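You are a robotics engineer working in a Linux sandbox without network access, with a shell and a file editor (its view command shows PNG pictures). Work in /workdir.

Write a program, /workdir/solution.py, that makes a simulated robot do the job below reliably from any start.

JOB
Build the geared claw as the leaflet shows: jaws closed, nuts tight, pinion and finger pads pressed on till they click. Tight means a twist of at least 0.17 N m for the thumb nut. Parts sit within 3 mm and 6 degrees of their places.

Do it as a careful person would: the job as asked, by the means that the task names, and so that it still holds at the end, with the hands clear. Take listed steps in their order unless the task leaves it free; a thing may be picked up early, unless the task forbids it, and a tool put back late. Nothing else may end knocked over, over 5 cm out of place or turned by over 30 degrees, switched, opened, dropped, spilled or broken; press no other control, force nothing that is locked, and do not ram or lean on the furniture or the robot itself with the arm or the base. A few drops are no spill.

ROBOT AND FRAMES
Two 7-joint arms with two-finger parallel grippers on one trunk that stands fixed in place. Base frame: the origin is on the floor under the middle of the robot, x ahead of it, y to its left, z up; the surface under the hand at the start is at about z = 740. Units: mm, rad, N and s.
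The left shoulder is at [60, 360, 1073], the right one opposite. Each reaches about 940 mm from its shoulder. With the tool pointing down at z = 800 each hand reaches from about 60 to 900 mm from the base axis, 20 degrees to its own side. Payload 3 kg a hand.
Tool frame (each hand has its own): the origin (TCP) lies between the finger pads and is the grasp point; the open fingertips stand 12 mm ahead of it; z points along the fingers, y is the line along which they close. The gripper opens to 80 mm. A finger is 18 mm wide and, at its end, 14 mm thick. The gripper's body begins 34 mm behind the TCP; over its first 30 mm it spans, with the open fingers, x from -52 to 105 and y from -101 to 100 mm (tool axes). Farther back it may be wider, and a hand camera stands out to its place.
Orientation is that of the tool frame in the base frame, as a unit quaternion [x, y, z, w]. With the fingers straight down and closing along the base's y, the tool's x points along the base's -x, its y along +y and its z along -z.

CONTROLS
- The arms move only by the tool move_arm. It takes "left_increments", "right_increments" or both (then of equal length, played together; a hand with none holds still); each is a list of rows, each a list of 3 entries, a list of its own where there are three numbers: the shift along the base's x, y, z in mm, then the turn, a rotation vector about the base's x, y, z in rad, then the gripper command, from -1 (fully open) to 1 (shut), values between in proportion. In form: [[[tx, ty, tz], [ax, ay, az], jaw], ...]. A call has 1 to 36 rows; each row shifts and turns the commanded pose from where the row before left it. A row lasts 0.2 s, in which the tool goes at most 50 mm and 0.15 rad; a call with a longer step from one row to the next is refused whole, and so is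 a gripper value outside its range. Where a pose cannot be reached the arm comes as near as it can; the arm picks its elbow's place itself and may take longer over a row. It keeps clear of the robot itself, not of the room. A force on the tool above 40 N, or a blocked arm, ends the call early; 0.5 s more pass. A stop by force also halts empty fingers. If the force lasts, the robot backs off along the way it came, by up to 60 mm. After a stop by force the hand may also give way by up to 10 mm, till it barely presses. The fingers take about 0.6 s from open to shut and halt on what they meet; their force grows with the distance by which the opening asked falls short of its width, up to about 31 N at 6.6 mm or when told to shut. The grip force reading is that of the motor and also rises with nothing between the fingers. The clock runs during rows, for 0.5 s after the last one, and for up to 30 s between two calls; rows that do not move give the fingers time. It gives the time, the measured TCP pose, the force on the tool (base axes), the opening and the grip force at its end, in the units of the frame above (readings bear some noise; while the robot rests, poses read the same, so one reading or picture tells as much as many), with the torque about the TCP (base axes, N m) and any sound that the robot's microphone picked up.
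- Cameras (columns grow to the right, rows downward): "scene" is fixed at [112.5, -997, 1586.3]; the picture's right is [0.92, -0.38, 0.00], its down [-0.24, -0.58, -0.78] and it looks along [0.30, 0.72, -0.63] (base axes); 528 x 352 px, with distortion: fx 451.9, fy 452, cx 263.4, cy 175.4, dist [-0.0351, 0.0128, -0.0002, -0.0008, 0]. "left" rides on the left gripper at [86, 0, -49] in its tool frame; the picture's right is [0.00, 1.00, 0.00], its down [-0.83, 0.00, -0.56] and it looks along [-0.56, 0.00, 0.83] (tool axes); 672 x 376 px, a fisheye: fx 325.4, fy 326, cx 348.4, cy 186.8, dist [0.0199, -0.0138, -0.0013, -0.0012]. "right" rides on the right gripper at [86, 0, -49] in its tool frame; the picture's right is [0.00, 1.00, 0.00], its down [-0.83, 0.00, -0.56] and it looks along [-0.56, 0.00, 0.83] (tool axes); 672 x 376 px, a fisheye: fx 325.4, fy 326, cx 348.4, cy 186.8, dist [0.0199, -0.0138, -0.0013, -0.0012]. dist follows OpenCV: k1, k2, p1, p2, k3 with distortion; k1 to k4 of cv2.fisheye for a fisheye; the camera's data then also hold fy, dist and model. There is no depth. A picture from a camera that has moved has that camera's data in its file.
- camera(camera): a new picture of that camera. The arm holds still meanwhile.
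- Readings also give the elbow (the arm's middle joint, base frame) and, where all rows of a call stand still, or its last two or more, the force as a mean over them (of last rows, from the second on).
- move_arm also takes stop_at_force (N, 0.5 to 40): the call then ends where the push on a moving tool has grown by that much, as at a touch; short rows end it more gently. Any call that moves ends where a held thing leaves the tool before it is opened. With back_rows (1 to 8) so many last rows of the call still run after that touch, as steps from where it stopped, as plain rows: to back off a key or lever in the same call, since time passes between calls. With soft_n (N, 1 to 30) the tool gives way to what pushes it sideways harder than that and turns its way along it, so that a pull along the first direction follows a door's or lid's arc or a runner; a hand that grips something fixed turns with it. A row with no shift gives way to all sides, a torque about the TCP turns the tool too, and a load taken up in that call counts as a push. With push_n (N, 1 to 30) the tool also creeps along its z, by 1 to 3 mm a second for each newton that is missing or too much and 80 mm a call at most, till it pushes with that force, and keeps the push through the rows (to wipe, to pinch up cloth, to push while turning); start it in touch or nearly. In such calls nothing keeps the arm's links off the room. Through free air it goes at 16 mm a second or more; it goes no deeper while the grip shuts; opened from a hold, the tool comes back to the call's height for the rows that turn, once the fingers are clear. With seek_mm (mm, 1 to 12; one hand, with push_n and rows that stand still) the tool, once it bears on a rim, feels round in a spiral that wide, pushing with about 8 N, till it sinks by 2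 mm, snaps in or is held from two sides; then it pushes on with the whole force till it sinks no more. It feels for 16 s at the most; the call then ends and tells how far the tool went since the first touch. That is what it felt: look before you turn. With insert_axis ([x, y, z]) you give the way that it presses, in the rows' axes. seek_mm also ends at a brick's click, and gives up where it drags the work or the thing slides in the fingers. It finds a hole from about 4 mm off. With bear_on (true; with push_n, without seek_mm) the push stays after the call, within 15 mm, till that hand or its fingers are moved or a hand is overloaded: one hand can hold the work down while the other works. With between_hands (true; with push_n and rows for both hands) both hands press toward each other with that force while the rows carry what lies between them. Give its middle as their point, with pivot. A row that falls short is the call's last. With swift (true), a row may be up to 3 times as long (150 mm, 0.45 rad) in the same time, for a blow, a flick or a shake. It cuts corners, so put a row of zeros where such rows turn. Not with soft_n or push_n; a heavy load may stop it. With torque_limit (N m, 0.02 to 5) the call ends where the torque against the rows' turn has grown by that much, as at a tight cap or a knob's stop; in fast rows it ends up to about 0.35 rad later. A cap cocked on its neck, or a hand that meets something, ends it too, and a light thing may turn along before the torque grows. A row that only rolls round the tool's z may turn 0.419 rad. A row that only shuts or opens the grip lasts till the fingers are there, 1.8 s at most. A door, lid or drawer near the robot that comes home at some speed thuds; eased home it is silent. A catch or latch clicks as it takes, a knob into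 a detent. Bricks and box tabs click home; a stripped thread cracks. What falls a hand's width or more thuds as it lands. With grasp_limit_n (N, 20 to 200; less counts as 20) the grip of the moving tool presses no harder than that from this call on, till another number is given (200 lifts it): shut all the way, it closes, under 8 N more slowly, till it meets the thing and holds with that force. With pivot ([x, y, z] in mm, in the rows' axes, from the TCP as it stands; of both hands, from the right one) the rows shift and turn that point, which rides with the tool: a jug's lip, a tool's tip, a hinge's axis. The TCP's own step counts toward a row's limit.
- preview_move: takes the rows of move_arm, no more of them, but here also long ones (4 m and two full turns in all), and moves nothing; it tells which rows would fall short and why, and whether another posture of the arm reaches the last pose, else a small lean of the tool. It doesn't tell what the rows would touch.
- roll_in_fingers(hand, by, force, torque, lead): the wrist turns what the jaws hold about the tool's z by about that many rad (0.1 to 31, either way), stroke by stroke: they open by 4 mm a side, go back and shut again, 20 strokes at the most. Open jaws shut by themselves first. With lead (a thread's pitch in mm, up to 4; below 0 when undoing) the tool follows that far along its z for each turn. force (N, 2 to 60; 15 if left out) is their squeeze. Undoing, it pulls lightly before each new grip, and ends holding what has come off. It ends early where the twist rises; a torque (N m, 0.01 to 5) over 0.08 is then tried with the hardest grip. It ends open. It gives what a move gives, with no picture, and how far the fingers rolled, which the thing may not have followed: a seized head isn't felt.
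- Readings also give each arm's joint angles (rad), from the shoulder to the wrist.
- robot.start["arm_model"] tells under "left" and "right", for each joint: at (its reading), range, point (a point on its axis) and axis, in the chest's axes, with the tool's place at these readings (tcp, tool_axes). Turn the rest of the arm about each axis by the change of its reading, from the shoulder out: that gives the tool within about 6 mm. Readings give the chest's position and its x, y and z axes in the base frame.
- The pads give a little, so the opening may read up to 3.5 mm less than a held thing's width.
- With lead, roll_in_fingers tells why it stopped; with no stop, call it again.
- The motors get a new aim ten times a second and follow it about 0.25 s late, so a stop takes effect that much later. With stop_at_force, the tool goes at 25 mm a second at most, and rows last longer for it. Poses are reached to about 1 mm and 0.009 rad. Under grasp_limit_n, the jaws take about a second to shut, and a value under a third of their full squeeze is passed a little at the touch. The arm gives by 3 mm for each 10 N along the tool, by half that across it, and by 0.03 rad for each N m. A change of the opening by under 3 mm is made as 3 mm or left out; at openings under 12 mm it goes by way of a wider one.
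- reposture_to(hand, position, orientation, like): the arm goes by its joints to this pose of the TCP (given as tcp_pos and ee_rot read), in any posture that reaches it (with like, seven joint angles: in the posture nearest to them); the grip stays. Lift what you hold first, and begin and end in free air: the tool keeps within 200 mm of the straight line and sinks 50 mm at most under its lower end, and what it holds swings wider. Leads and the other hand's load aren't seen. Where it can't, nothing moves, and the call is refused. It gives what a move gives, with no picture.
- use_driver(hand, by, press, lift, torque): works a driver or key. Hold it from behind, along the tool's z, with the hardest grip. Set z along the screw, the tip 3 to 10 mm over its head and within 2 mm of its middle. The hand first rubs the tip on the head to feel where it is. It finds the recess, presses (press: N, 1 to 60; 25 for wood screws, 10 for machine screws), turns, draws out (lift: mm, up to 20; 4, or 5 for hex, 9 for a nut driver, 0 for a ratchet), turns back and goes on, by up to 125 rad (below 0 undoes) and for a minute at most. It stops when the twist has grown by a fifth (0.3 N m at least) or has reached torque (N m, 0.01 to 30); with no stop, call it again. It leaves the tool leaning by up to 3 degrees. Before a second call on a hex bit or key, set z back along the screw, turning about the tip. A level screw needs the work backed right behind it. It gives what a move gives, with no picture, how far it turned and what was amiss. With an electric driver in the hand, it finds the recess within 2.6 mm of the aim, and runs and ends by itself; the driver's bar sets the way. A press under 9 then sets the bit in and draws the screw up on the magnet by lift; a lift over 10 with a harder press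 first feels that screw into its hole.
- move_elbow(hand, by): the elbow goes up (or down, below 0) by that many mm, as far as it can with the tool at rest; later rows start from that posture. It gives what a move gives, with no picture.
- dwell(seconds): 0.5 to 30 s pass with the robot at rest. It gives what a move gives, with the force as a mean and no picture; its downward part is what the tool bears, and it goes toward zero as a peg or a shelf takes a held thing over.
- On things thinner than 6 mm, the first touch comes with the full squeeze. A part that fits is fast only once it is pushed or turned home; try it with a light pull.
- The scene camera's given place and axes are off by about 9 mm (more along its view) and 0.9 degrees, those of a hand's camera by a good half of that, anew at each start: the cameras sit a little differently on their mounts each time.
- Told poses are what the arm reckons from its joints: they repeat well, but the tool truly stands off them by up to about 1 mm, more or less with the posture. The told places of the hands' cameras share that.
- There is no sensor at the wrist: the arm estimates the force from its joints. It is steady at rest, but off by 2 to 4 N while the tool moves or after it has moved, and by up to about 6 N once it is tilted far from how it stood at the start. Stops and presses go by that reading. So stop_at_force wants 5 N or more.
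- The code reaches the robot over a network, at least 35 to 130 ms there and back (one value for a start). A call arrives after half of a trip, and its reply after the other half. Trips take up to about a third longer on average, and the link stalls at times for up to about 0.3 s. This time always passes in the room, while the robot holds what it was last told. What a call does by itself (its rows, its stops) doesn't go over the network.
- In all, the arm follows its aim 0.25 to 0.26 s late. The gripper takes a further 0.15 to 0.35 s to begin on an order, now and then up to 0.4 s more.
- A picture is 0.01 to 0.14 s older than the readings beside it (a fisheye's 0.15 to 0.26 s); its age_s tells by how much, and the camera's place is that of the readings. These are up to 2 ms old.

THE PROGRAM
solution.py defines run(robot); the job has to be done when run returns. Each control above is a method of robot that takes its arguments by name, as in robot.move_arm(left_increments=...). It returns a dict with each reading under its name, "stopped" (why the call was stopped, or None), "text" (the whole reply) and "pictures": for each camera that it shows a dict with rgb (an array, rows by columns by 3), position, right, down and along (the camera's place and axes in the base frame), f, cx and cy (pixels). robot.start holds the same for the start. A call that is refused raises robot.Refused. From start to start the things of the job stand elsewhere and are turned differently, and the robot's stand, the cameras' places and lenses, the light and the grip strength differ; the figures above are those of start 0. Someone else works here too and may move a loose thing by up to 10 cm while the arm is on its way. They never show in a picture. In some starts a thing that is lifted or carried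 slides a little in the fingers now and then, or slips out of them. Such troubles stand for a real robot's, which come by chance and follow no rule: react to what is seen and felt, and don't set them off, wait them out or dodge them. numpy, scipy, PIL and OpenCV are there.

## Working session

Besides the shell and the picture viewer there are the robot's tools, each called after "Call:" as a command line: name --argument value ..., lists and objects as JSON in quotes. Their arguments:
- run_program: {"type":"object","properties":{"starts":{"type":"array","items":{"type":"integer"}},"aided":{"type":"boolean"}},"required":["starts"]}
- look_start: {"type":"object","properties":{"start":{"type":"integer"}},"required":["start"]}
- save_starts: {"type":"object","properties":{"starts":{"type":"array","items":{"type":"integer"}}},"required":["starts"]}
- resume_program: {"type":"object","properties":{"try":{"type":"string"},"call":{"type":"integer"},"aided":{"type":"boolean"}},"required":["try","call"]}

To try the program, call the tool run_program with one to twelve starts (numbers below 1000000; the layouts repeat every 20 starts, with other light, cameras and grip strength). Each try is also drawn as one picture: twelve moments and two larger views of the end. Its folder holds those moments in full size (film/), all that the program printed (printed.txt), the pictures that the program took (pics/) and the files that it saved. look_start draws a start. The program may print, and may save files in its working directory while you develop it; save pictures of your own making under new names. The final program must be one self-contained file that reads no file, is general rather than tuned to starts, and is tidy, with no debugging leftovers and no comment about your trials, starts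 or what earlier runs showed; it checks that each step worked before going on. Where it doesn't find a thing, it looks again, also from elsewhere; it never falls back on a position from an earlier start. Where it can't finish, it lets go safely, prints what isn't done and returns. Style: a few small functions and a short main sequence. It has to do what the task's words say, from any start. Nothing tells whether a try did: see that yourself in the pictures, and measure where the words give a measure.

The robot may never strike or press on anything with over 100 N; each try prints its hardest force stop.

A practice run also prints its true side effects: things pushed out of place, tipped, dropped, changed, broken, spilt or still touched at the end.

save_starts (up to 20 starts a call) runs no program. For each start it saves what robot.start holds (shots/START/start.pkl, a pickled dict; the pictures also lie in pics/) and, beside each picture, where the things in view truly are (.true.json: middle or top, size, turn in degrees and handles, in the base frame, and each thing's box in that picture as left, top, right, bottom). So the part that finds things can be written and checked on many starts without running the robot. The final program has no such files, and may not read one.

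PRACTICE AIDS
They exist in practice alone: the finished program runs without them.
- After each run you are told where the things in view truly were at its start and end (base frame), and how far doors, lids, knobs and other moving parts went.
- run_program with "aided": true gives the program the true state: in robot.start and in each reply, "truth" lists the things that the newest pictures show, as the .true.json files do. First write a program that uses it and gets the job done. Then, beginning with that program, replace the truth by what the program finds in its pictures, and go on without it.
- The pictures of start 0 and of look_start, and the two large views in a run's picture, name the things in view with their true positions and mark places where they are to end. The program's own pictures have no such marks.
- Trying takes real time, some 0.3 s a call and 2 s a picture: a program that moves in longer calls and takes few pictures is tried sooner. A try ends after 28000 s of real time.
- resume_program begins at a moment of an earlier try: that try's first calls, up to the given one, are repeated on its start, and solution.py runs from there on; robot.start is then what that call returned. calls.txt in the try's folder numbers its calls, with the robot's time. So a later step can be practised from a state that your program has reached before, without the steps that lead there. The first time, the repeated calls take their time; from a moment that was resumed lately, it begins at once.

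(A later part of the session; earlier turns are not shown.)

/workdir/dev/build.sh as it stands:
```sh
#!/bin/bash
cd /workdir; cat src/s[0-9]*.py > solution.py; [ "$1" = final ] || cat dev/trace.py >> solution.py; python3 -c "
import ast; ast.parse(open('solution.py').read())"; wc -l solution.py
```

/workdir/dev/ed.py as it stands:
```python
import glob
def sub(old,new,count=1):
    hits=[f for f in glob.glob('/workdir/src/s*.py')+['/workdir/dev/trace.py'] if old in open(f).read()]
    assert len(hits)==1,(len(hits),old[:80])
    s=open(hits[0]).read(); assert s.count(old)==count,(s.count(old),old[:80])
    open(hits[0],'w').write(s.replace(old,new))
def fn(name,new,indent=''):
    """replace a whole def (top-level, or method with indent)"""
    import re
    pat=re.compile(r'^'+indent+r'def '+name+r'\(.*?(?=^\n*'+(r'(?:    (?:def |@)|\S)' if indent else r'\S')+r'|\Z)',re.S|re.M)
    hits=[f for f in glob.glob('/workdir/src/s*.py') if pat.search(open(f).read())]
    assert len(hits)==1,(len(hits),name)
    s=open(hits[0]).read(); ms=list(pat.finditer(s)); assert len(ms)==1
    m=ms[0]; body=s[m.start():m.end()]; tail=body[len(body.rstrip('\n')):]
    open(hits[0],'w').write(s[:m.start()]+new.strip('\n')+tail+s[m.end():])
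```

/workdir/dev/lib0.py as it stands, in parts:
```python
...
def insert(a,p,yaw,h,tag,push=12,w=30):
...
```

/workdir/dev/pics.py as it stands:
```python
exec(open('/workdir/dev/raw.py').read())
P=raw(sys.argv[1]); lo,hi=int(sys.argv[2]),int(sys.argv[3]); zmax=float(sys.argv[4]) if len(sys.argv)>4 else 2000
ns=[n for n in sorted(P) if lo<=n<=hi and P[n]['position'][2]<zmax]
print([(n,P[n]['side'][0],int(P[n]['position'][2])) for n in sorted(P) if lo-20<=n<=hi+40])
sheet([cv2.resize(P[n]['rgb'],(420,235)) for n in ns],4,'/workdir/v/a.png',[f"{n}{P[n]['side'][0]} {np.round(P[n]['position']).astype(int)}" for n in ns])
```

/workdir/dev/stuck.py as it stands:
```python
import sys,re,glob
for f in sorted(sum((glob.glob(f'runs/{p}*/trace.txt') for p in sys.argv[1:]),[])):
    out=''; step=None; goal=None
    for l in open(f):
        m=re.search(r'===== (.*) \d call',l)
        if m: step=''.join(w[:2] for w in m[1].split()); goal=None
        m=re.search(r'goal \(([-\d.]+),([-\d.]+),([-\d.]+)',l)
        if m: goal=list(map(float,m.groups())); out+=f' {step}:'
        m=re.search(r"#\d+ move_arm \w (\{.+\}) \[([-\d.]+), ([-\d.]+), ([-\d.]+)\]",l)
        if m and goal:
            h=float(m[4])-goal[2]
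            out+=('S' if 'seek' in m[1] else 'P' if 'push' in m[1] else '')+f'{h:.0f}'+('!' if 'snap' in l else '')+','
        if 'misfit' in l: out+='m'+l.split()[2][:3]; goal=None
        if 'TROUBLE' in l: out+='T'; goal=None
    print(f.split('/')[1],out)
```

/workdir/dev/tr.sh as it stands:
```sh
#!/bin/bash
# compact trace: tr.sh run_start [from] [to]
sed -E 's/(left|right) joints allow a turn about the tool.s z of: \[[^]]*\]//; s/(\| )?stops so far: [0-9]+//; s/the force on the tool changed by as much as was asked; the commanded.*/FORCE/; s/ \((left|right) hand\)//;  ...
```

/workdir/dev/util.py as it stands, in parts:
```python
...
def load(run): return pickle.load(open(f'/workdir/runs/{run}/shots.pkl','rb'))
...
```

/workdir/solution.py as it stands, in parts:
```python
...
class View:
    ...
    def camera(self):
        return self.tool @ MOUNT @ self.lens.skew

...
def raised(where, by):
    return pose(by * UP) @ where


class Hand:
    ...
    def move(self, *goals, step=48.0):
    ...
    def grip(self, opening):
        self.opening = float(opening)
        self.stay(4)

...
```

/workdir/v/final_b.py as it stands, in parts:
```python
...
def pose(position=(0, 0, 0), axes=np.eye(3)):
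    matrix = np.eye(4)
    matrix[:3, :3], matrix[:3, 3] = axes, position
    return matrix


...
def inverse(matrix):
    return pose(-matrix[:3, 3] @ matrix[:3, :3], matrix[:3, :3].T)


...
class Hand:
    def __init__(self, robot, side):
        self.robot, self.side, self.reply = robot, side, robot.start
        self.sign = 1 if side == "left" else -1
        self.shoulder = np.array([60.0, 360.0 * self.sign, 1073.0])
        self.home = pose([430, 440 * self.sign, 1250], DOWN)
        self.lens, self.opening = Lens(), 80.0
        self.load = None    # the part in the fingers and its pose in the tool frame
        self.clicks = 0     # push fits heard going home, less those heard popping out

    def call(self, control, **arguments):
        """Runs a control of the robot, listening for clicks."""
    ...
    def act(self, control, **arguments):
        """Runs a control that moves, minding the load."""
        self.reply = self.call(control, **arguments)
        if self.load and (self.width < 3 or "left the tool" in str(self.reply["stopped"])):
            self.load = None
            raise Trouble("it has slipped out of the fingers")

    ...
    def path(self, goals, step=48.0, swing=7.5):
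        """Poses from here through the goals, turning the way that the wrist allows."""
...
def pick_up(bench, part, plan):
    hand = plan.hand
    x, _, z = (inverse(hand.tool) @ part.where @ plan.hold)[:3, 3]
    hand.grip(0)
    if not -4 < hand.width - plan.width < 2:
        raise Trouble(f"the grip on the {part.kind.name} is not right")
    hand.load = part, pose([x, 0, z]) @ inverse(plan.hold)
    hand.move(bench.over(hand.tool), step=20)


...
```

```bash
cd /workdir && W=330 dev/tr.sh 023_start130 0 420 | grep -v survey; python3 dev/stuck.py 023 | tail -20
```

```text
[7] find_base (524.4,-67.8,785.9|y0.2,l0.0) leaflet(782.4,-91.8,747.9|y15.0,l27.0)
[45] calibrate right 9 (520.0,-69.4,777.1|y0.1,l0.0) [-1.7 -4.4 5.41] m0.75
[86] calibrate left 9 (520.9,-70.2,778.0|y0.1,l0.0) [-3.35 4.11 0.34] m0.74
[86] ===== servo 0 call 41
[126] examine 2 views (616.9,65.0,754.2|y-53.4,l0.0) q0.60 fill0.28
[126] make_plan left seats=True pick(616.9,65.0,784.2|[-143. 0. 0.]) e0.49 place(581.8,-51.2,792.0|[-90. -0. 0.]) e0.47 grip[0. 0. 7.] lean>0
[138] reach_for refit [ 0.07 0.01 -0.35]
[141] pick_up w11.5 held[-0.71 0. 29.69]
[145] check_load d[-0.23 -0.06 -0.29] rot[-0. 0.13 -0.03] m0.52
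[145] follow_claw (520.8,-70.7,778.0|y0.6,l0.0)
[147] goal (581.5,-50.1,791.4|[-89. -0. 0.]) at (581.3,-50.2,811.3|[-90. -0. 0.])
[162] follow_claw (521.0,-69.7,777.9|y0.3,l0.0)
[162] misfit 1.23
[162] ===== left spacer 0 call 62
[176] examine 2 views (342.4,16.4,753.8|y0.0,l0.0) q0.80 fill0.20
[181] #69 reposture_to r {} [396.1,1.2,926.5] F [2.1,1.2,-1.1] w 80.0
[181] make_plan right seats=True pick(342.4,16.4,767.8|[45. -0. 0.]) e0.37 place(539.4,-45.6,791.9|[75. -0. 0.]) e0.09 grip[-0. 0. 9.] lean>0
[191] reach_for refit [-0.11 -0.04 0.18]
[194] pick_up w20.2 held[ 0.23 0. 14.61]
[197] check_load d[ 0.32 0.03 -0.11] rot[ 0. -0.14 0. ] m0.63
[197] follow_claw (520.0,-68.8,777.0|y0.4,l0.0) ser(60.9,18.6,-16.0|y-0.1,l0.0)
[199] goal (538.7,-44.1,791.5|[75. 0. 0.]) at (538.6,-44.0,834.6|[76. 0. 0.])
[214] follow_claw (520.4,-68.8,777.3|y0.3,l0.0) ser(61.0,18.5,-16.0|y-0.3,l0.0)
[214] misfit 0.57
[214] ===== right spacer 0 call 86
[224] examine 2 views (345.2,57.3,753.6|y0.0,l0.0) q0.84 fill0.50
[224] make_plan right seats=True pick(345.2,57.3,767.6|[75. -0. 0.]) e0.22 place(539.2,-92.7,791.3|[75. -0. 0.]) e0.04 grip[-0. -0. 9.] lean>0
[234] reach_for refit [-0.06 -0.03 0.31]
[238] pick_up w20.7 held[-0.11 -0. 13.84]
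[241] check_load d[-0.34 0.03 -0.19] rot[ 0. 0. -0.] m0.54
[241] follow_claw (520.3,-68.8,777.2|y0.3,l0.0) ser(60.9,18.4,-16.0|y0.2,l0.0)
[243] goal (538.9,-93.2,790.9|[75. -0. 0.]) at (539.4,-93.1,833.9|[75. -0. -0.])
[258] follow_claw (520.4,-69.1,777.3|y0.2,l0.0) ser(61.0,18.5,-16.0|y-0.2,l0.0)
[258] misfit 0.43
[258] ===== red jaw 0 call 107
[271] examine 2 views (580.1,120.0,762.4|y-0.0,l0.0) q0.71 fill0.80
[271] make_plan left seats=True pick(548.1,126.6,775.4|[-12. 0. 0.]) e0.41 place(506.9,-38.6,800.3|[-11. -0. 0.]) e0.52 grip[ 0. -0. 8.5] lean>0
[280] reach_for refit [-0.06 0.03 -0.05]
[284] pick_up w15.2 held[-32.11 -0.03 13.1 ]
[286] check_load d[ 0.17 -0.08 -0.37] rot[ 0. 0.09 -0.42] m0.77
[286] follow_claw (521.3,-69.6,777.9|y0.3,l0.0) ser(61.0,18.5,-16.0|y-0.2,l0.0)
[288] goal (508.5,-39.0,800.6|[-12. -0. 0.]) at (508.7,-38.6,833.9|[-12. 0. 0.])
[291] #123 l {'saf': 7} [508.8,-39.3,810.3] F [1.5,-0.3,1.3] w 15.2 stopped in row 11: FORCE
[292] check_load d[ 0.05 -0.02 -0.29] rot[ 0. -0.1 0.06] m0.60
[307] follow_claw (521.7,-69.6,778.1|y0.2,l0.0) ser(60.9,18.8,-16.0|y-0.3,l0.0)
[307] misfit 1.04
[307] ===== green jaw 0 call 131
[321] examine 2 views (579.7,-259.6,761.2|y0.1,l0.0) q0.71 fill0.86
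[328] #138 reposture_to r {} [508.3,-238.3,926.6] F [2.9,1.9,-0.7] w 79.8
[328] make_plan right seats=True pick(547.7,-266.3,775.7|[12. -0. -0.]) e0.30 place(508.4,-100.2,802.6|[12. -0. 0.]) e0.44 grip[ 0. 0. 10.] lean>0
[336] reach_for refit [-0.17 0. 0.03]
[340] pick_up w15.2 held[-32.68 0.03 13.91]
[343] check_load d[ 0.22 0.2 -0.3 ] rot[0. 0.32 0.05] m0.65
[343] follow_claw (521.1,-69.0,777.8|y0.2,l0.0) ser(60.9,18.8,-16.0|y-0.3,l0.0) red(18.1,24.1,10.0|y0.2,l0.0)
[345] goal (508.0,-99.7,801.2|[12. -0. -0.]) at (508.2,-99.8,834.1|[11. -0. 0.])
[348] #149 r {'saf': 7} [508.2,-99.4,810.9] F [1.8,0.2,0.6] w 15.2 stopped in row 11: FORCE
[349] #150 r {'saf': 7} [507.6,-99.6,810.5] F [2.1,0.0,2.4] w 15.2 stopped in row 3: FORCE
[354] #151 r {'push_n': 12,'seek_mm': 4} [505.6,-98.5,801.1] F [2.1,1.4,-0.6] w 15.2 the right tool went since the first touch: [-2.5,0.8,-9.3] | stopped in row 3: it sank and bears again,or is held from two sides; the commanded pose is now the measured one
[354] check_load d[ 0.07 -0.06 -0.2 ] rot[-0. -0.12 0.06] m0.57
[367] follow_claw (519.3,-68.5,777.0|y0.1,l0.0) ser(61.0,18.7,-16.0|y-0.2,l0.0) red(18.1,24.6,10.0|y0.4,l0.0)
[367] misfit 0.73
[367] ===== bridge 0 call 158
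[380] examine 2 views (405.0,-289.7,761.0|y-179.9,l0.0) q0.77 fill0.89
[380] make_plan right seats=True pick(405.0,-289.7,774.5|[90. 0. 0.]) e0.87 place(537.9,-68.4,810.5|[90. 0. 0.]) e0.09 grip[ 0. 0. 10.5] lean>0
[390] reach_for refit [-0.18 0.04 0.61]
[394] pick_up w22.8 held[ 0.24 0. 12.77]
[397] check_load d[ 0.26 0.06 -0.35] rot[-0. 0.16 0.04] m0.76
[397] follow_claw (519.3,-68.6,777.5|y0.1,l0.0) ser(60.9,18.3,-16.0|y0.1,l0.0) red(18.1,24.6,10.0|y0.3,l0.0) gre(18.6,-23.6,10.0|y-0.4,l0.0)
[399] goal (538.0,-68.2,809.9|[90. -0. -0.]) at (538.5,-68.0,832.5|[90. -0. 0.])
[402] #173 r {'saf': 7} [538.0,-68.9,810.0] F [1.0,1.0,-0.9] w 22.8 stopped in row 9: FORCE
[413] follow_claw (519.1,-68.6,777.2|y-0.0,l0.0) ser(60.9,18.7,-16.0|y-0.6,l0.0) red(18.3,24.6,10.0|y0.4,l0.0) gre(18.9,-23.6,10.0|y-0.4,l0.0)
[413] misfit 0.87
[413] ===== left thumb nut 0 call 179
023_start114  se:-0,m0.7 lesp:22,22,S1,m0.5T risp:0,m0.3 reja:11,1,m0.4 grja:11,10,S-0,m0.7 br:1,m0.6 lethnu: lethnu:-0,m0.4T rithnu: rithnu:-1,m0.4 pi:6,6,P1,P0!,m0.6 refipa:10,10,P10,S0!,m1.5T grfipa:8,8,P8,S-2!,m1.0
023_start119  se:15,-0,m1.2 lesp:21,21,S1,m0.6 risp:0,m0.5 reja:9,9,S-1,m0.4 grja:11,10,S3,T grja:10,5,4,S-0,m1.0 br:0,m0.8 lethnu: lethnu:-1,m0.3 rithnu: rithnu:-1,m0.6T pi:6,6,P6,S-1!,m0.2 refipa:10,10,P8,S-2!,m1.4 grfipa:1,P-1!,m1.4
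023_start130  se:-0,m1.2 lesp:1,m0.5 risp:0,m0.4 reja:10,1,m1.0 grja:10,9,S-0,m0.7 br:0,m0.8 lethnu: lethnu:-0,m0.2 rithnu: rithnu:-1,m0.5 pi:7,5,5,P5,S-0!,m1.0 refipa:1,P-1!,m1.3 grfipa:1,P1,P-0!,m0.9
```

```bash
cd /workdir && cat src/s[0-9]*.py > solution.py && cat >> solution.py <<'E'

def show(tag, r):
    print(tag, r['right_tcp_pos'], r['right_ee_rot'], r['right_ft_force'], r['right_wrist_torque'], r['right_grip_width'], r['stopped'],
          [(t['name'], t['centre'], t.get('tilt')) for t in r.get('truth') or [] if 'spacer' in t['name'] or 'base' in t['name']])
def run(robot):
    h = Hand(robot, 'right'); h.opening = 0
    show('start', robot.start); print(robot.start['text'][-400:])
    show('pic', robot.camera(camera='right'))
    h.grip(31); show('open', h.reply)
    show('pic', robot.camera(camera='right'))
    h.move(raised(h.tool, 50))
    show('pic', robot.camera(camera='right'))
E
```

```text
(no output)
```

Call:
resume_program --try "022_start130" --call 108 --aided true

```text
start 130: the program crashed; ended at 289 s after 1 calls; force stops 0; side effects: gc base is still touched; picture: runs/024_start130/film.png
truly, at the start (base frame, mm): micro servo middle [617.0, 65.0, 770.0], turned -143.0 degrees; bridge plate middle [405.0, -290.0, 765.0], turned -90.0 degrees; red jaw middle [546.0, 120.0, 771.0], turned -90.0 degrees; nylon spacer middle [343.0, 16.0, 759.0], turned 14.0 degrees; green jaw middle [546.0, -260.0, 771.0], turned -90.0 degrees; nylon spacer middle [346.0, 57.0, 759.0], turned 67.0 degrees; white pinion middle [376.0, -109.0, 764.0], turned 89.0 degrees; thumb nut middle [316.0, -334.0, 746.0], turned 44.0 degrees; finger pad middle [633.0, -103.0, 761.0], turned 77.0 degrees; thumb nut middle [678.0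, -162.0, 746.0], turned -162.0 degrees; finger pad middle [440.0, 45.0, 761.0], turned 90.0 degrees; claw base middle [520.0, -70.0, 786.0], turned -90.0 degrees; claw project board middle [490.0, -70.0, 751.0], turned -90.0 degrees; geared claw leaflet middle [789.0, -101.0, 873.0], turned -87.0 degrees; purple t-shirt middle [968.0, -400.0, 1085.0], its own corners (two of the hem, then the upper outer ends) [[1019.0, -411.0, 1052.0], [1013.0, -374.0, 1051.0], [941.0, -341.0, 1051.0], [974.0, -512.0, 1057.0]], the middle of its top edge [919.0, -413.0, 1051.0], 17% lying open
truly, at the end (base frame, mm): micro servo middle [580.0, -49.0, 778.0], turned -90.0 degrees; bridge plate middle [404.0, -290.0, 765.0], turned -90.0 degrees; red jaw middle [545.0, 121.0, 771.0], turned -90.0 degrees; nylon spacer middle [538.0, -45.0, 783.0], turned 51.0 degrees; green jaw middle [545.0, -259.0, 771.0], turned -90.0 degrees; nylon spacer middle [538.0, -92.0, 783.0], turned 59.0 degrees; white pinion middle [375.0, -109.0, 764.0], turned 90.0 degrees; thumb nut middle [316.0, -334.0, 746.0], turned 44.0 degrees; finger pad middle [632.0, -102.0, 761.0], turned 77.0 degrees; thumb nut middle [678.0, -162.0, 746.0], turned -162.0 degrees; finger pad middle [438.0, 45.0, 761.0], turned 90.0 degrees; claw base middle [519.0, -68.0, 786.0], turned -90.0 degrees; claw project board middle [488.0, -69.0, 751.0], turned -90.0 degrees; geared claw leaflet middle [789.0, -101.0, 873.0], turned -87.0 degrees
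start [537.9, -91.8, 805.1] [-0.627, 0.779, 0.001, -0.002] [1.5, 1.3, 0.2] [-0.14, 0.03, 0.27] 7.1 stopped in row 3 (right hand): it sank and bears again, or is held from two sides; the commanded pose is now the measured one [('nylon spacer', [538.0, -45.0, 783.0], 0), ('nylon spacer', [538.0, -92.0, 783.0], 0), ('claw base', [519.0, -68.0, 786.0], 0)]
517, -0.546]
right_elbow: [279.9, -316.0, 1311.0]
right joints allow a turn about the tool's z of: [3.665, -3.491]
the right tool went since the first touch: [1.4, 2.0, -0.4]
chest position: [0.0, -0.0, 1073.2]
chest axes: [[1.0, 0.0, 0.0], [0.0, 1.0, 0.0], [0.0, 0.0, 1.0]]
stopped in row 3 (right hand): it sank and bears again, or is held from two sides; the commanded pose is now the measured one
Traceback (most recent call last):
  File "solution.py", line 1595, in run
    show('pic', robot.camera(camera='right'))
    ~~~~^^^^^^^^^^^^^^^^^^^^^^^^^^^^^^^^^^^^^
  File "solution.py", line 1590, in show
    print(tag, r['right_tcp_pos'], r['right_ee_rot'], r['right_ft_force'], r['right_wrist_torque'], r['right_grip_width'], r['stopped'],
               ~^^^^^^^^^^^^^^^^^
KeyError: 'right_tcp_pos'
```

```bash
cd /workdir && cat > /tmp/e.py <<'E'
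import sys; sys.path.insert(0,'/workdir/dev')
from ed import *
sub('''        self.load = None    # the part in the fingers and its pose in the tool frame
''','''        self.load = None    # the part in the fingers and its pose in the tool frame
        self.bite = 0.0     # the width at which that part was gripped
''')
sub('''        """Runs a control that moves, minding the load."""
        self.reply = self.call(control, **arguments)
        if self.load and (self.width < 3 or "left the tool" in str(self.reply["stopped"])):
''','''        """Runs a control that moves, minding the load; fingers that lose it may shut on a bolt or pin."""
        self.reply = self.call(control, **arguments)
        if self.load and (self.width < min(self.bite / 2, 9) or "left the tool" in str(self.reply["stopped"])):
''')
sub('''    hand.load = part, pose([x, 0, z]) @ inverse(plan.hold)
''','''    hand.load, hand.bite = (part, pose([x, 0, z]) @ inverse(plan.hold)), hand.width
''')
E
python3 /tmp/e.py; dev/build.sh final; W=300 dev/tr.sh 023_start114 0 2000 | awk '/right thumb nut 0/{f=1} /pinion 0/{f=0} f' | grep -v survey | head -60
```

```text
1588 solution.py
[703] ===== right thumb nut 0 call 232
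[730] examine 4 views (629.0,-169.8,752.6|y0.0,l180.0) q0.71 fill0.74
[730] make_plan right seats=False pick(629.0,-169.8,754.1|[15. -0. 0.]) e0.33 place(310.7,-19.5,768.6|[180. -0. -0.]) e0.57 grip[ 0. 0. 10.] lean>180 cpu11
[751] reach_for refit [-0.11 0.2 -0.22]
[754] pick_up w23.8 held[0.37 0. 0.86]
[801] examine 4 views (311.8,-18.8,767.3|y-0.0,l180.0) q0.71 fill0.54
[818] make_plan right seats=False pick(310.1,-17.8,769.9|[150. 55. -0.]) e0.46 place(314.9,68.2,769.9|[-120. -29. 0.]) e0.94 grip[-8. -0. 8.] lean>96
[830] reach_for refit [-0.44 -0.77 0.31]
[834] pick_up w23.8 held[-0.22 0. 2.64]
[837] #272 reposture_to r {} [309.2,-19.4,927.3] F [0.4,0.4,-0.7] w 23.8
[887] #284 reposture_to r {} [265.2,61.4,927.6] F [0.2,0.7,-1.3] w 79.9
[892] examine 4 views (311.8,68.1,765.2|y-121.8,l90.0) q0.55 fill0.78 cpu23
[908] make_plan left seats=False pick(304.1,55.7,770.3|[-122. 50. -0.]) e0.32 place(306.7,-20.9,769.9|[ 20. -34. 0.]) e0.84 grip[-0. 0. 8.] lean>6
[919] reach_for refit [ 0.41 -0.2 0.06]
[923] pick_up w22.4 held[ 5.52 0. 15.05]
[935] #297 l {'saf': 7} [306.5,-21.2,771.0] F [-0.5,0.0,0.1] w 22.4 stopped in row 12: FORCE
[947] #301 reposture_to l {} [307.2,-20.5,927.5] F [-1.3,0.4,-0.2] w 79.9
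[956] #305 reposture_to l {} [322.6,-70.9,927.0] F [-0.1,0.8,-1.1] w 79.9
[961] examine 2 views (309.3,-19.7,753.9|y-0.0,l0.0) q0.78 fill0.38
[961] make_plan left seats=True pick(309.3,-19.7,769.4|[-45. -0. -0.]) e0.44 place(489.7,-42.7,819.8|[-74. -0. 0.]) e0.14 grip[ 0. -0. 7.] lean>0
[973] reach_for refit [0.1 0.14 0.6 ]
[976] #314 l {} [308.8,-19.2,839.0] F [-0.4,1.4,-0.4] w 0.0 stopped in row 4: the held thing left the tool; the commanded pose is now the measured one
[976] TROUBLE it has slipped out of the fingers
[1028] ===== right thumb nut 1 call 338
[1051] examine 2 views (311.4,-17.2,754.5|y0.0,l0.0) q0.81 fill0.66
[1051] make_plan left seats=True pick(311.4,-17.2,770.0|[-165. 0. 0.]) e0.44 place(489.7,-42.7,819.8|[-74. -0. 0.]) e0.14 grip[0. 0. 7.] lean>0
[1062] reach_for refit [-0.04 0.04 0.07]
[1066] pick_up w22.4 held[ 0.01 0. 15.12]
[1071] check_load d[-0.42 0.06 -0.19] rot[ 0. -0.2 -0. ] m0.69
[1071] follow_claw (470.9,-19.0,778.1|y0.7,l0.0) ser(60.8,18.6,-16.0|y-0.3,l0.0) red(18.4,23.7,10.0|y-0.8,l0.0) gre(18.3,-24.5,10.0|y1.3,l0.0)
[1074] goal (489.6,-42.4,819.0|[-74. 0. -0.]) at (488.8,-42.5,836.3|[-74. 0. 0.])
[1074] goal (489.6,-42.4,826.0|[-74. 0. -0.]) at (488.8,-42.5,836.3|[-74. 0. 0.])
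[1139] #354 roll_in_fingers l {'by': 31,'lead': 1,'torque': 0.3,'force': 15} [488.8,-41.6,823.4] F [0.4,0.2,-0.3] w 35.6 fingers rolled: 19.024 | strokes: 7
[1200] #355 roll_in_fingers l {'by': 31,'lead': 1,'torque': 0.3,'force': 15} [488.9,-43.1,820.7] F [-0.2,0.5,0.0] w 35.6 fingers rolled: 15.708 | strokes: 6
[1241] #356 roll_in_fingers l {'by': 31,'lead': 1,'torque': 0.3,'force': 15} [488.9,-43.7,820.6] F [-0.2,0.4,0.3] w 36.3 fingers rolled: 3.211 | strokes: 5 | stopped: the twist at the wrist rose to the torque asked for
[1252] follow_claw (470.3,-19.0,778.1|y-0.6,l0.0) ser(60.7,18.9,-16.0|y-0.3,l0.0) red(18.8,23.7,10.0|y-1.2,l0.0) gre(18.9,-24.1,10.0|y1.2,l0.0)
[1252] misfit 0.41
[1264] follow_claw (470.9,-18.9,778.1|y-0.6,l0.0) ser(60.6,19.0,-16.0|y-0.3,l0.0) red(18.9,23.8,10.0|y-1.1,l0.0) gre(18.6,-24.0,10.0|y1.3,l0.0)
[1290] follow_claw (470.8,-19.3,778.2|y-0.4,l0.0) ser(60.6,19.0,-16.0|y-0.4,l0.0) red(18.8,24.1,10.0|y-0.3,l0.0) gre(18.6,-24.0,10.0|y-0.3,l0.0)
```

```bash
cd /workdir && awk '{printf "%s:%s:%s ", $1,int($2),substr($4,1,4)}' runs/022_start114/calls.txt | tr ' ' '\n' | awk -F: '$1>225&&$1<420' | tr '\n' ' '; grep -v "^[0-9]* [0-9.]* s [a-z_]*$" runs/022_start114/calls.txt | head; cat runs/022_start114/printed.txt; python3 dev/pics.py 022_start114 255 440 940
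```

```text
226:545:move 227:546:move 228:611:roll 229:675:roll 230:726:roll 231:728:move 232:729:move 233:732:move 234:732:came 235:736:move 236:736:came 237:741:move 238:746:move 239:746:came 240:751:move 241:751:came 242:755:move 243:755:came 244:761:move 245:761:came 246:766:prev 247:770:move 248:770:came 249:772:move 250:774:move 251:776:move 252:778:move 253:785:move 254:788:move 255:789:move 256:791:move 257:792:move 258:795:repo 259:800:move 260:805:move 261:805:came 262:810:move 263:810:came 264:820:move 265:820:came 266:828:move 267:829:move 268:830:came 269:834:prev 270:841:move 271:841:came 272:843:move 273:845:move 274:847:move 275:849:move 276:853:move 277:854:move 278:855:move 279:856:move 280:859:repo 281:865:move 282:869:move 283:869:came 284:874:move 285:874:came 286:878:move 287:878:came 288:881:move 289:881:came 290:885:move 291:885:came 292:889:move 293:894:move 294:894:came 295:898:move 296:898:came 297:903:move 298:903:came 299:906:move 300:906:came 301:910:move 302:910:came 303:931:move 304:936:move 305:936:came 306:940:move 307:940:came 308:948:move 309:948:came 310:952:move 311:952:came 312:957:prev 313:963:move 314:963:came 315:964:move 316:966:move 317:968:move 318:970:move 319:971:move 320:974:repo 321:980:move 322:983:move 323:985:move 324:987:move 325:995:move 326:995:came 327:1000:move 328:1000:came 329:1010:move 330:1010:came 331:1015:move 332:1019:repo 333:1024:move 334:1024:came 335:1037:move 336:1038:prev 337:1045:move 338:1045:came 339:1046:move 340:1048:move 341:1050:move 342:1052:move 343:1055:move 344:1056:move 345:1057:move 346:1062:move 347:1066:move 348:1066:came 349:1070:move 350:1070:came 351:1075:move 352:1075:came 353:1078:move 354:1078:came 355:1082:move 356:1082:came 357:1086:move 358:1090:move 359:1091:came 360:1095:move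 361:1095:came 362:1099:move 363:1100:came 364:1103:move 365:1103:came 366:1107:move 367:1107:came 368:1127:move 369:1132:move 370:1132:came 371:1137:move 372:1137:came 373:1139:prev 374:1143:move 375:1143:came 376:1145:move 377:1146:move 378:1152:move 379:1152:came 380:1157:move 381:1157:came 382:1161:move 383:1161:came 384:1164:move 385:1164:came 386:1168:move 387:1168:came 388:1172:move 389:1176:move 390:1176:came 391:1181:move 392:1181:came 393:1185:move 394:1185:came 395:1188:move 396:1188:came 397:1193:move 398:1193:came 399:1207:move 400:1209:repo 401:1213:move 402:1213:came 403:1218:move 404:1218:came 405:1220:prev 406:1224:move 407:1224:came 408:1225:move 409:1227:move 410:1229:move 411:1231:move 412:1234:move 413:1234:came 414:1236:move 415:1237:move 416:1300:roll 417:1361:roll 418:1396:roll 419:1398:move right thumb nut: it has slipped out of the fingers
right thumb nut: it has slipped out of the fingers
right thumb nut: the thumb nut has moved
The claw is built.
[(241, 'l', 890), (248, 'l', 913), (250, 'l', 914), (252, 'l', 913), (255, 'l', 913), (258, 'l', 849), (264, 'l', 893), (276, 'l', 914), (278, 'l', 913), (281, 'r', 914), (283, 'r', 914), (285, 'r', 915), (287, 'r', 914), (291, 'r', 828), (304, 'l', 914), (307, 'l', 914), (309, 'l', 914), (312, 'l', 913), (315, 'l', 900), (328, 'r', 956), (330, 'r', 985), (332, 'r', 1025), (334, 'r', 1070), (336, 'r', 1069), (339, 'l', 955), (342, 'l', 985), (344, 'l', 1024), (346, 'l', 1069), (348, 'l', 1068), (351, 'r', 913), (353, 'r', 914), (356, 'r', 914), (358, 'r', 914), (361, 'r', 901), (373, 'r', 914), (376, 'r', 914), (378, 'r', 915), (382, 'r', 913), (386, 'l', 900), (397, 'r', 956), (399, 'r', 985), (401, 'r', 1027), (403, 'r', 1069), (405, 'r', 1069), (408, 'l', 954), (410, 'l', 984), (412, 'l', 1027), (414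, 'l', 1067), (416, 'l', 1068), (420, 'r', 914), (422, 'r', 914), (425, 'r', 851), (429, 'r', 956), (431, 'r', 985), (433, 'r', 1027), (435, 'r', 1069), (437, 'r', 1070), (440, 'l', 955), (442, 'l', 984), (444, 'l', 1026), (447, 'l', 1068), (449, 'l', 1068), (453, 'l', 913), (455, 'l', 913), (458, 'l', 849), (464, 'l', 893), (475, 'l', 913), (477, 'l', 913), (479, 'l', 913)]
```

View /workdir/v/a.png

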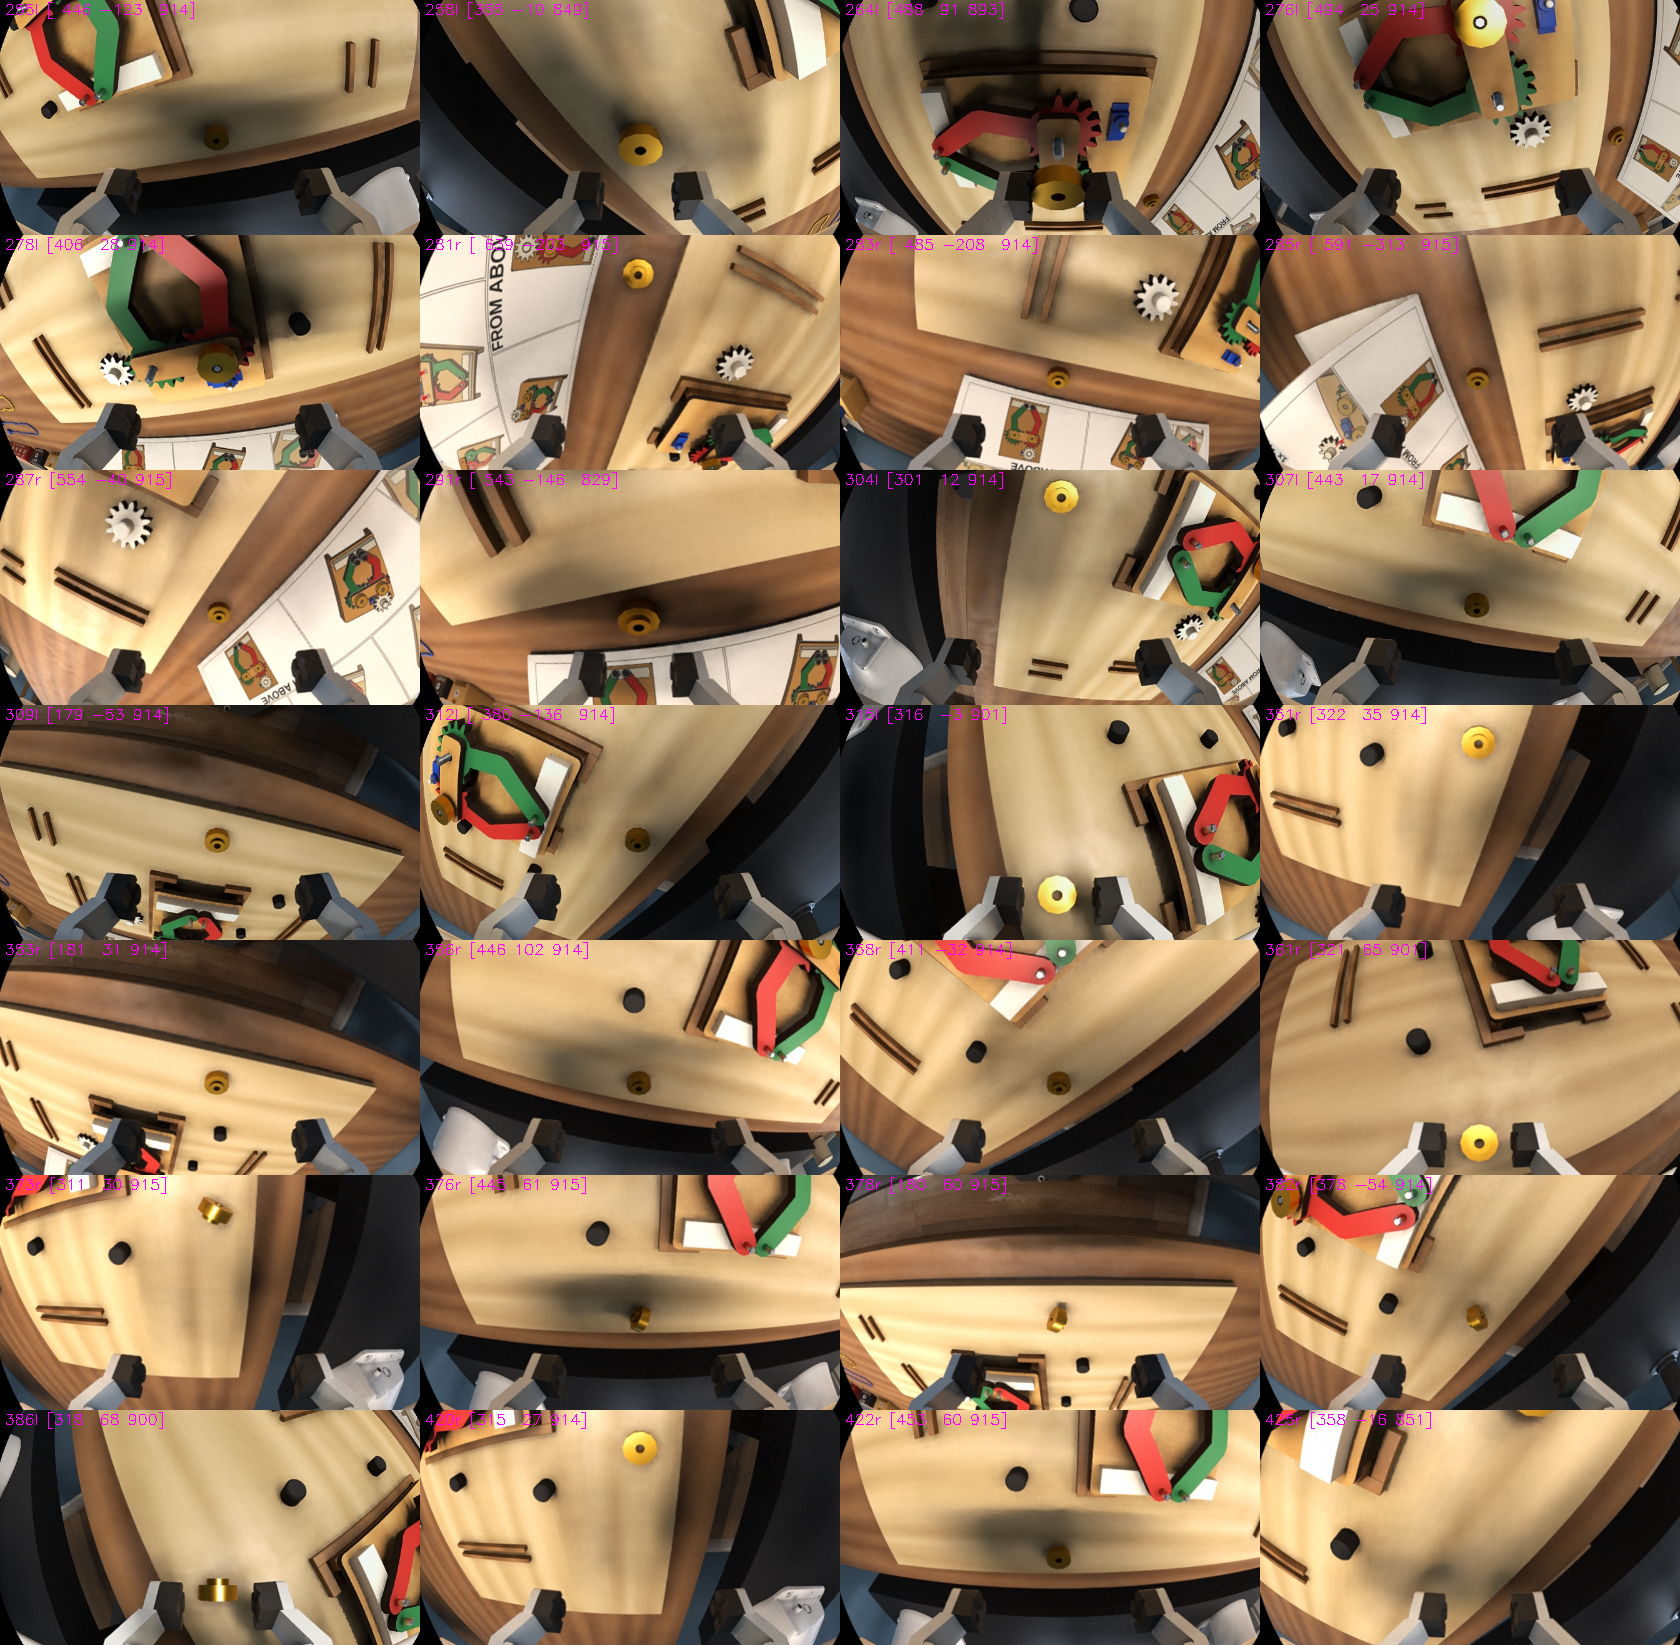

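```bash
cd /workdir && cat > solution.py <<'E'
def run(robot):
    r = robot.start
    print('\n'.join(l for l in r['text'].splitlines() if not l.startswith('chest')))
    print([(t['name'], t['centre'], t.get('tilt')) for t in r.get('truth') or [] if 'nut' in t['name']])
E
```

```text
(no output)
```

Call:
resume_program --try "022_start114" --call 276 --aided true

```text
start 114: the program ran to its end; ended at 830 s after 0 calls; force stops 1, the hardest at 40 N; side effects: none; picture: runs/025_start114/film.png
truly, at the start (base frame, mm): micro servo middle [401.0, 125.0, 770.0], turned -170.0 degrees; bridge plate middle [355.0, -240.0, 765.0], turned -90.0 degrees; red jaw middle [496.0, 170.0, 771.0], turned -90.0 degrees; nylon spacer middle [405.0, 181.0, 759.0], turned -142.0 degrees; green jaw middle [496.0, -210.0, 771.0], turned -90.0 degrees; nylon spacer middle [292.0, 298.0, 752.0], turned 149.0 degrees; white pinion middle [511.0, -115.0, 764.0], turned -98.0 degrees; thumb nut middle [629.0, -170.0, 746.0], turned 112.0 degrees; finger pad middle [396.0, 92.0, 761.0], turned -134.0 degrees; thumb nut middle [313.0, -86.0, 760.0], turned -79.0 degrees; finger pad middle [504.0, 74.0, 761.0], turned 125.0 degrees; geared claw leaflet middle [765.0, -74.0, 873.0], turned -94.0 degrees; claw base middle [470.0, -20.0, 786.0], turned -90.0 degrees; claw project board middle [440.0, -20.0, 751.0], turned -90.0 degrees; purple t-shirt middle [918.0, -350.0, 1085.0], its own corners (two of the hem, then the upper outer ends) [[969.0, -361.0, 1052.0], [963.0, -324.0, 1051.0], [891.0, -291.0, 1051.0], [924.0, -461.0, 1057.0]], the middle of its top edge [870.0, -363.0, 1051.0], 17% lying open
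truly, at the end (base frame, mm): micro servo middle [531.0, -2.0, 778.0], turned -92.0 degrees; bridge plate middle [355.0, -240.0, 765.0], turned -90.0 degrees; red jaw middle [456.0, 4.0, 798.0], turned -91.0 degrees; nylon spacer middle [489.0, 4.0, 783.0], turned -144.0 degrees; green jaw middle [496.0, -210.0, 771.0], turned -90.0 degrees; nylon spacer middle [489.0, -44.0, 783.0], turned -34.0 degrees; white pinion middle [511.0, -115.0, 764.0], turned -98.0 degrees; thumb nut middle [311.0, -19.0, 760.0], turned -72.0 degrees; finger pad middle [396.0, 92.0, 761.0], turned -134.0 degrees; thumb nut middle [489.0, 4.0, 811.0], turned -49.0 degrees; finger pad middle [504.0, 74.0, 761.0], turned 125.0 degrees; claw project board middle [440.0, -20.0, 751.0], turned -90.0 degrees; claw base middle [470.0, -20.0, 786.0], turned -91.0 degrees
clock: 829.5
left_tcp_pos: [304.1, 74.7, 845.6]
left_ee_rot: [0.948, -0.12, -0.107, 0.275]
left_ft_force: [-0.9, 0.8, 0.2]
left_mean force: [-0.69, 0.64, -0.13]
left_wrist_torque: [-0.09, -0.16, -0.09]
left_grip_width: 0.0
left_grip_force: 33.0
left_joint angles: [-1.164, 1.415, 1.26, 2.73, -1.414, 0.803, -2.018]
left_elbow: [256.9, 618.9, 1097.0]
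right_tcp_pos: [430.2, -439.3, 1249.9]
right_ee_rot: [0.001, 1.0, 0.004, 0.0]
right_ft_force: [1.5, 0.8, 0.3]
right_mean force: [1.37, 0.64, 0.2]
right_wrist_torque: [0.05, 0.25, 0.05]
right_grip_width: 33.7
right_grip_force: 0.0
right_joint angles: [-0.11, -0.553, -0.077, 2.15, -0.033, 1.545, -0.171]
right_elbow: [-36.0, -355.8, 1384.8]
left joints allow a turn about the tool's z of: [1.571, -5.76]
stops so far: 1, the hardest at 40 N
[('thumb nut', [311.0, -19.0, 760.0], 180), ('thumb nut', [489.0, 4.0, 811.0], 0)]
```

Call:
resume_program --try "022_start114" --call 343 --aided true

```text
start 114: the program ran to its end; ended at 1040 s after 0 calls; force stops 0; side effects: none; picture: runs/026_start114/film.png
truly, at the start (base frame, mm): micro servo middle [401.0, 125.0, 770.0], turned -170.0 degrees; bridge plate middle [355.0, -240.0, 765.0], turned -90.0 degrees; red jaw middle [496.0, 170.0, 771.0], turned -90.0 degrees; nylon spacer middle [405.0, 181.0, 759.0], turned -142.0 degrees; green jaw middle [496.0, -210.0, 771.0], turned -90.0 degrees; nylon spacer middle [292.0, 298.0, 752.0], turned 149.0 degrees; white pinion middle [511.0, -115.0, 764.0], turned -98.0 degrees; thumb nut middle [629.0, -170.0, 746.0], turned 112.0 degrees; finger pad middle [396.0, 92.0, 761.0], turned -134.0 degrees; thumb nut middle [313.0, -86.0, 760.0], turned -79.0 degrees; finger pad middle [504.0, 74.0, 761.0], turned 125.0 degrees; geared claw leaflet middle [765.0, -74.0, 873.0], turned -94.0 degrees; claw base middle [470.0, -20.0, 786.0], turned -90.0 degrees; claw project board middle [440.0, -20.0, 751.0], turned -90.0 degrees; purple t-shirt middle [918.0, -350.0, 1085.0], its own corners (two of the hem, then the upper outer ends) [[969.0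, -361.0, 1052.0], [963.0, -324.0, 1051.0], [891.0, -291.0, 1051.0], [924.0, -461.0, 1057.0]], the middle of its top edge [870.0, -363.0, 1051.0], 17% lying open
truly, at the end (base frame, mm): micro servo middle [531.0, -2.0, 778.0], turned -92.0 degrees; bridge plate middle [355.0, -240.0, 765.0], turned -90.0 degrees; red jaw middle [456.0, 4.0, 798.0], turned -91.0 degrees; green jaw middle [496.0, -210.0, 771.0], turned -90.0 degrees; nylon spacer middle [489.0, -44.0, 783.0], turned -34.0 degrees; white pinion middle [511.0, -115.0, 764.0], turned -98.0 degrees; thumb nut middle [311.0, -19.0, 760.0], turned -72.0 degrees; finger pad middle [396.0, 92.0, 761.0], turned -134.0 degrees; thumb nut middle [489.0, 4.0, 811.0], turned -49.0 degrees; finger pad middle [504.0, 74.0, 761.0], turned 125.0 degrees; claw project board middle [440.0, -20.0, 751.0], turned -90.0 degrees; claw base middle [470.0, -20.0, 786.0], turned -91.0 degrees
clock: 1040.2
left_tcp_pos: [306.7, -20.0, 814.6]
left_ee_rot: [-0.165, 0.942, 0.051, 0.288]
left_ft_force: [0.0, -0.6, 0.9]
left_wrist_torque: [0.1, -0.09, 0.39]
left_grip_width: 0.0
left_grip_force: 31.8
left_joint angles: [2.244, 0.593, -1.033, 2.557, -0.305, 0.307, 1.925]
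left_elbow: [-16.9, 149.9, 1310.8]
right_tcp_pos: [429.4, -440.9, 1251.0]
right_ee_rot: [-0.002, 1.0, -0.001, 0.0]
right_ft_force: [1.0, 1.7, -0.4]
right_wrist_torque: [-0.18, 0.14, -0.07]
right_grip_width: 79.9
right_grip_force: 0.1
right_joint angles: [0.278, -0.6, -0.347, 2.143, -0.195, 1.569, -0.017]
right_elbow: [-42.0, -418.0, 1377.9]
left joints allow a turn about the tool's z of: [6.109, -0.873]
stops so far: 1, the hardest at 40 N
[('thumb nut', [311.0, -19.0, 760.0], 180), ('thumb nut', [489.0, 4.0, 811.0], 0)]
```

```bash
cd /workdir && dev/build.sh final; ls runs/025_start114 runs/025_start114/pics | head -20; wc -l runs/025_start114/calls.txt; paste <(awk '{print $1,$2,$4}' runs/022_start114/calls.txt | head -276) <(awk '{print $2}' runs/025_start114/calls.txt | head -276) | awk '{d=$2-p; e=$4-q; p=$2; q=$4; if (d-e>1.5||e-d>1.5) printf "%s %s t=%s %.1f/%.1f; ", $1,$3,$2,d,e}'; echo;  awk '{printf "%s:%s:%s ", $1,int($2),substr($4,1,4)}' runs/022_start114/calls.txt | tr ' ' '\n' | awk -F: '$1>120&&$1<226' | tr '\n' ' '
```

```text
1588 solution.py
runs/025_start114:
calls.txt
film
film.png
printed.txt
solution.py
276 runs/025_start114/calls.txt
180 move_arm t=443.2 8.2/3.8; 229 roll_in_fingers t=675.1 63.4/61.5; 230 roll_in_fingers t=726.2 51.1/36.6; 
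121:311:prev 122:314:move 123:314:came 124:315:move 125:317:move 126:319:move 127:321:move 128:324:move 129:324:came 130:326:move 131:330:move 132:332:move 133:334:move 134:336:move 135:336:came 136:340:move 137:340:came 138:346:move 139:350:move 140:350:came 141:355:move 142:355:came 143:358:prev 144:364:move 145:365:came 146:366:move 147:368:move 148:370:move 149:372:move 150:374:move 151:374:came 152:376:move 153:379:move 154:381:move 155:382:move 156:382:came 157:384:move 158:386:move 159:390:move 160:390:came 161:395:move 162:395:came 163:400:move 164:405:move 165:405:came 166:409:move 167:409:came 168:412:prev 169:419:move 170:419:came 171:420:move 172:423:move 173:424:move 174:426:move 175:429:move 176:429:came 177:431:move 178:433:move 179:435:move 180:443:move 181:443:came 182:445:move 183:447:move 184:452:move 185:452:came 186:457:move 187:457:came 188:461:move 189:461:came 190:462:move 191:465:repo 192:472:move 193:472:came 194:481:move 195:481:prev 196:487:move 197:487:came 198:489:move 199:491:move 200:492:move 201:494:move 202:497:move 203:497:came 204:500:move 205:503:move 206:504:move 207:506:move 208:507:move 209:510:move 210:510:came 211:514:move 212:514:came 213:521:move 214:521:came 215:526:move 216:526:came 217:527:prev 218:532:move 219:532:came 220:533:move 221:535:move 222:537:move 223:539:move 224:542:move 225:542:came ls: cannot access 'runs/025_start114/pics': No such file or directory
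```

View /workdir/runs/022_start114/film.png

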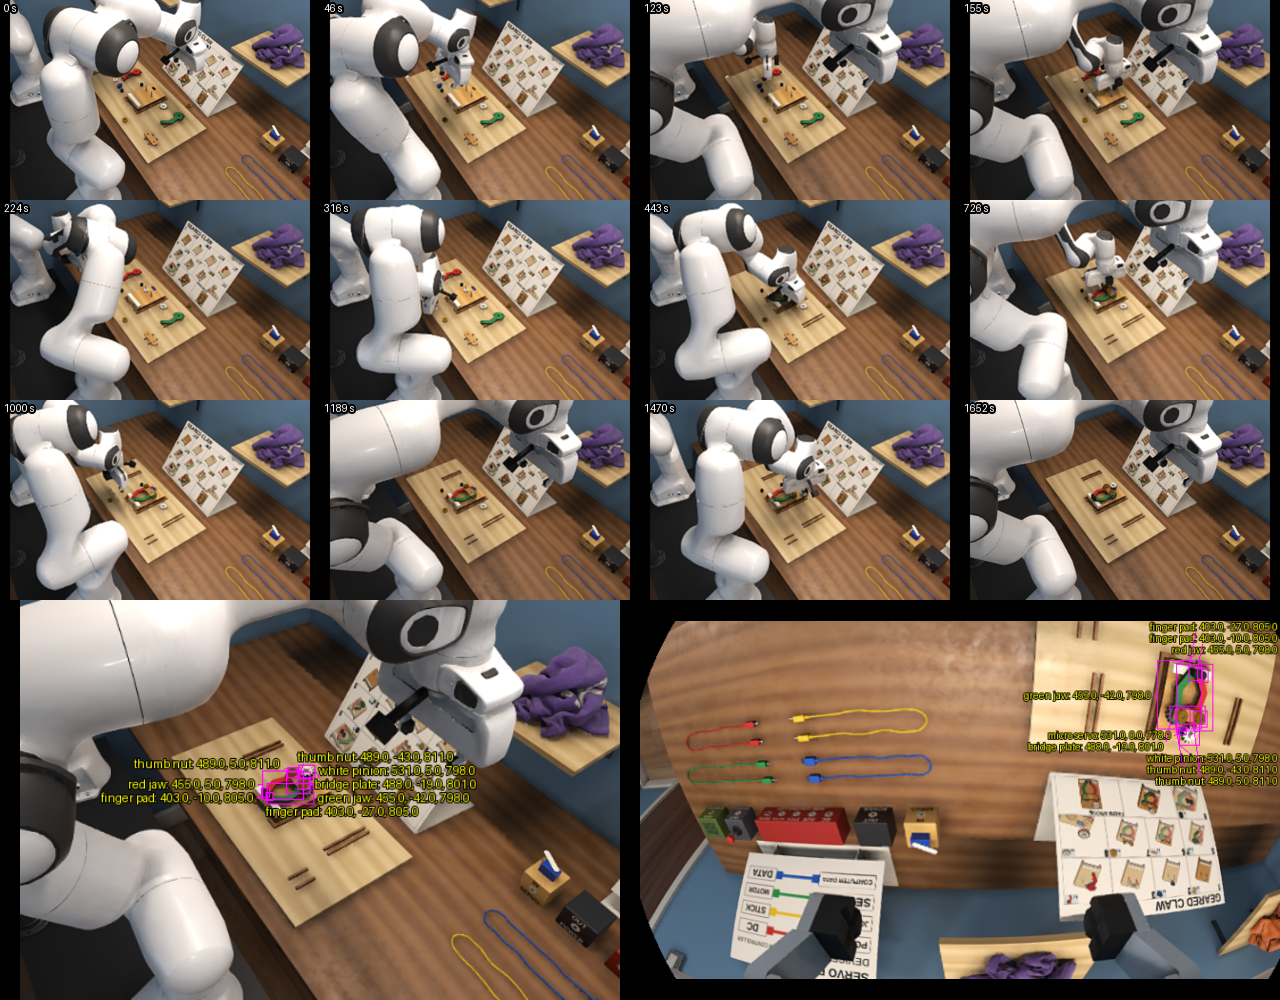

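```bash
cd /workdir && cat > solution.py <<'E'
def run(robot):
    r = robot.start
    print([l for l in r['text'].splitlines() if l.startswith(('stop', 'hard', 'left_tcp', 'right_tcp', 'left_grip_w', 'right_grip_w', 'left_joint', 'right_joint', 'heard'))])
E
```

```text
(no output)
```

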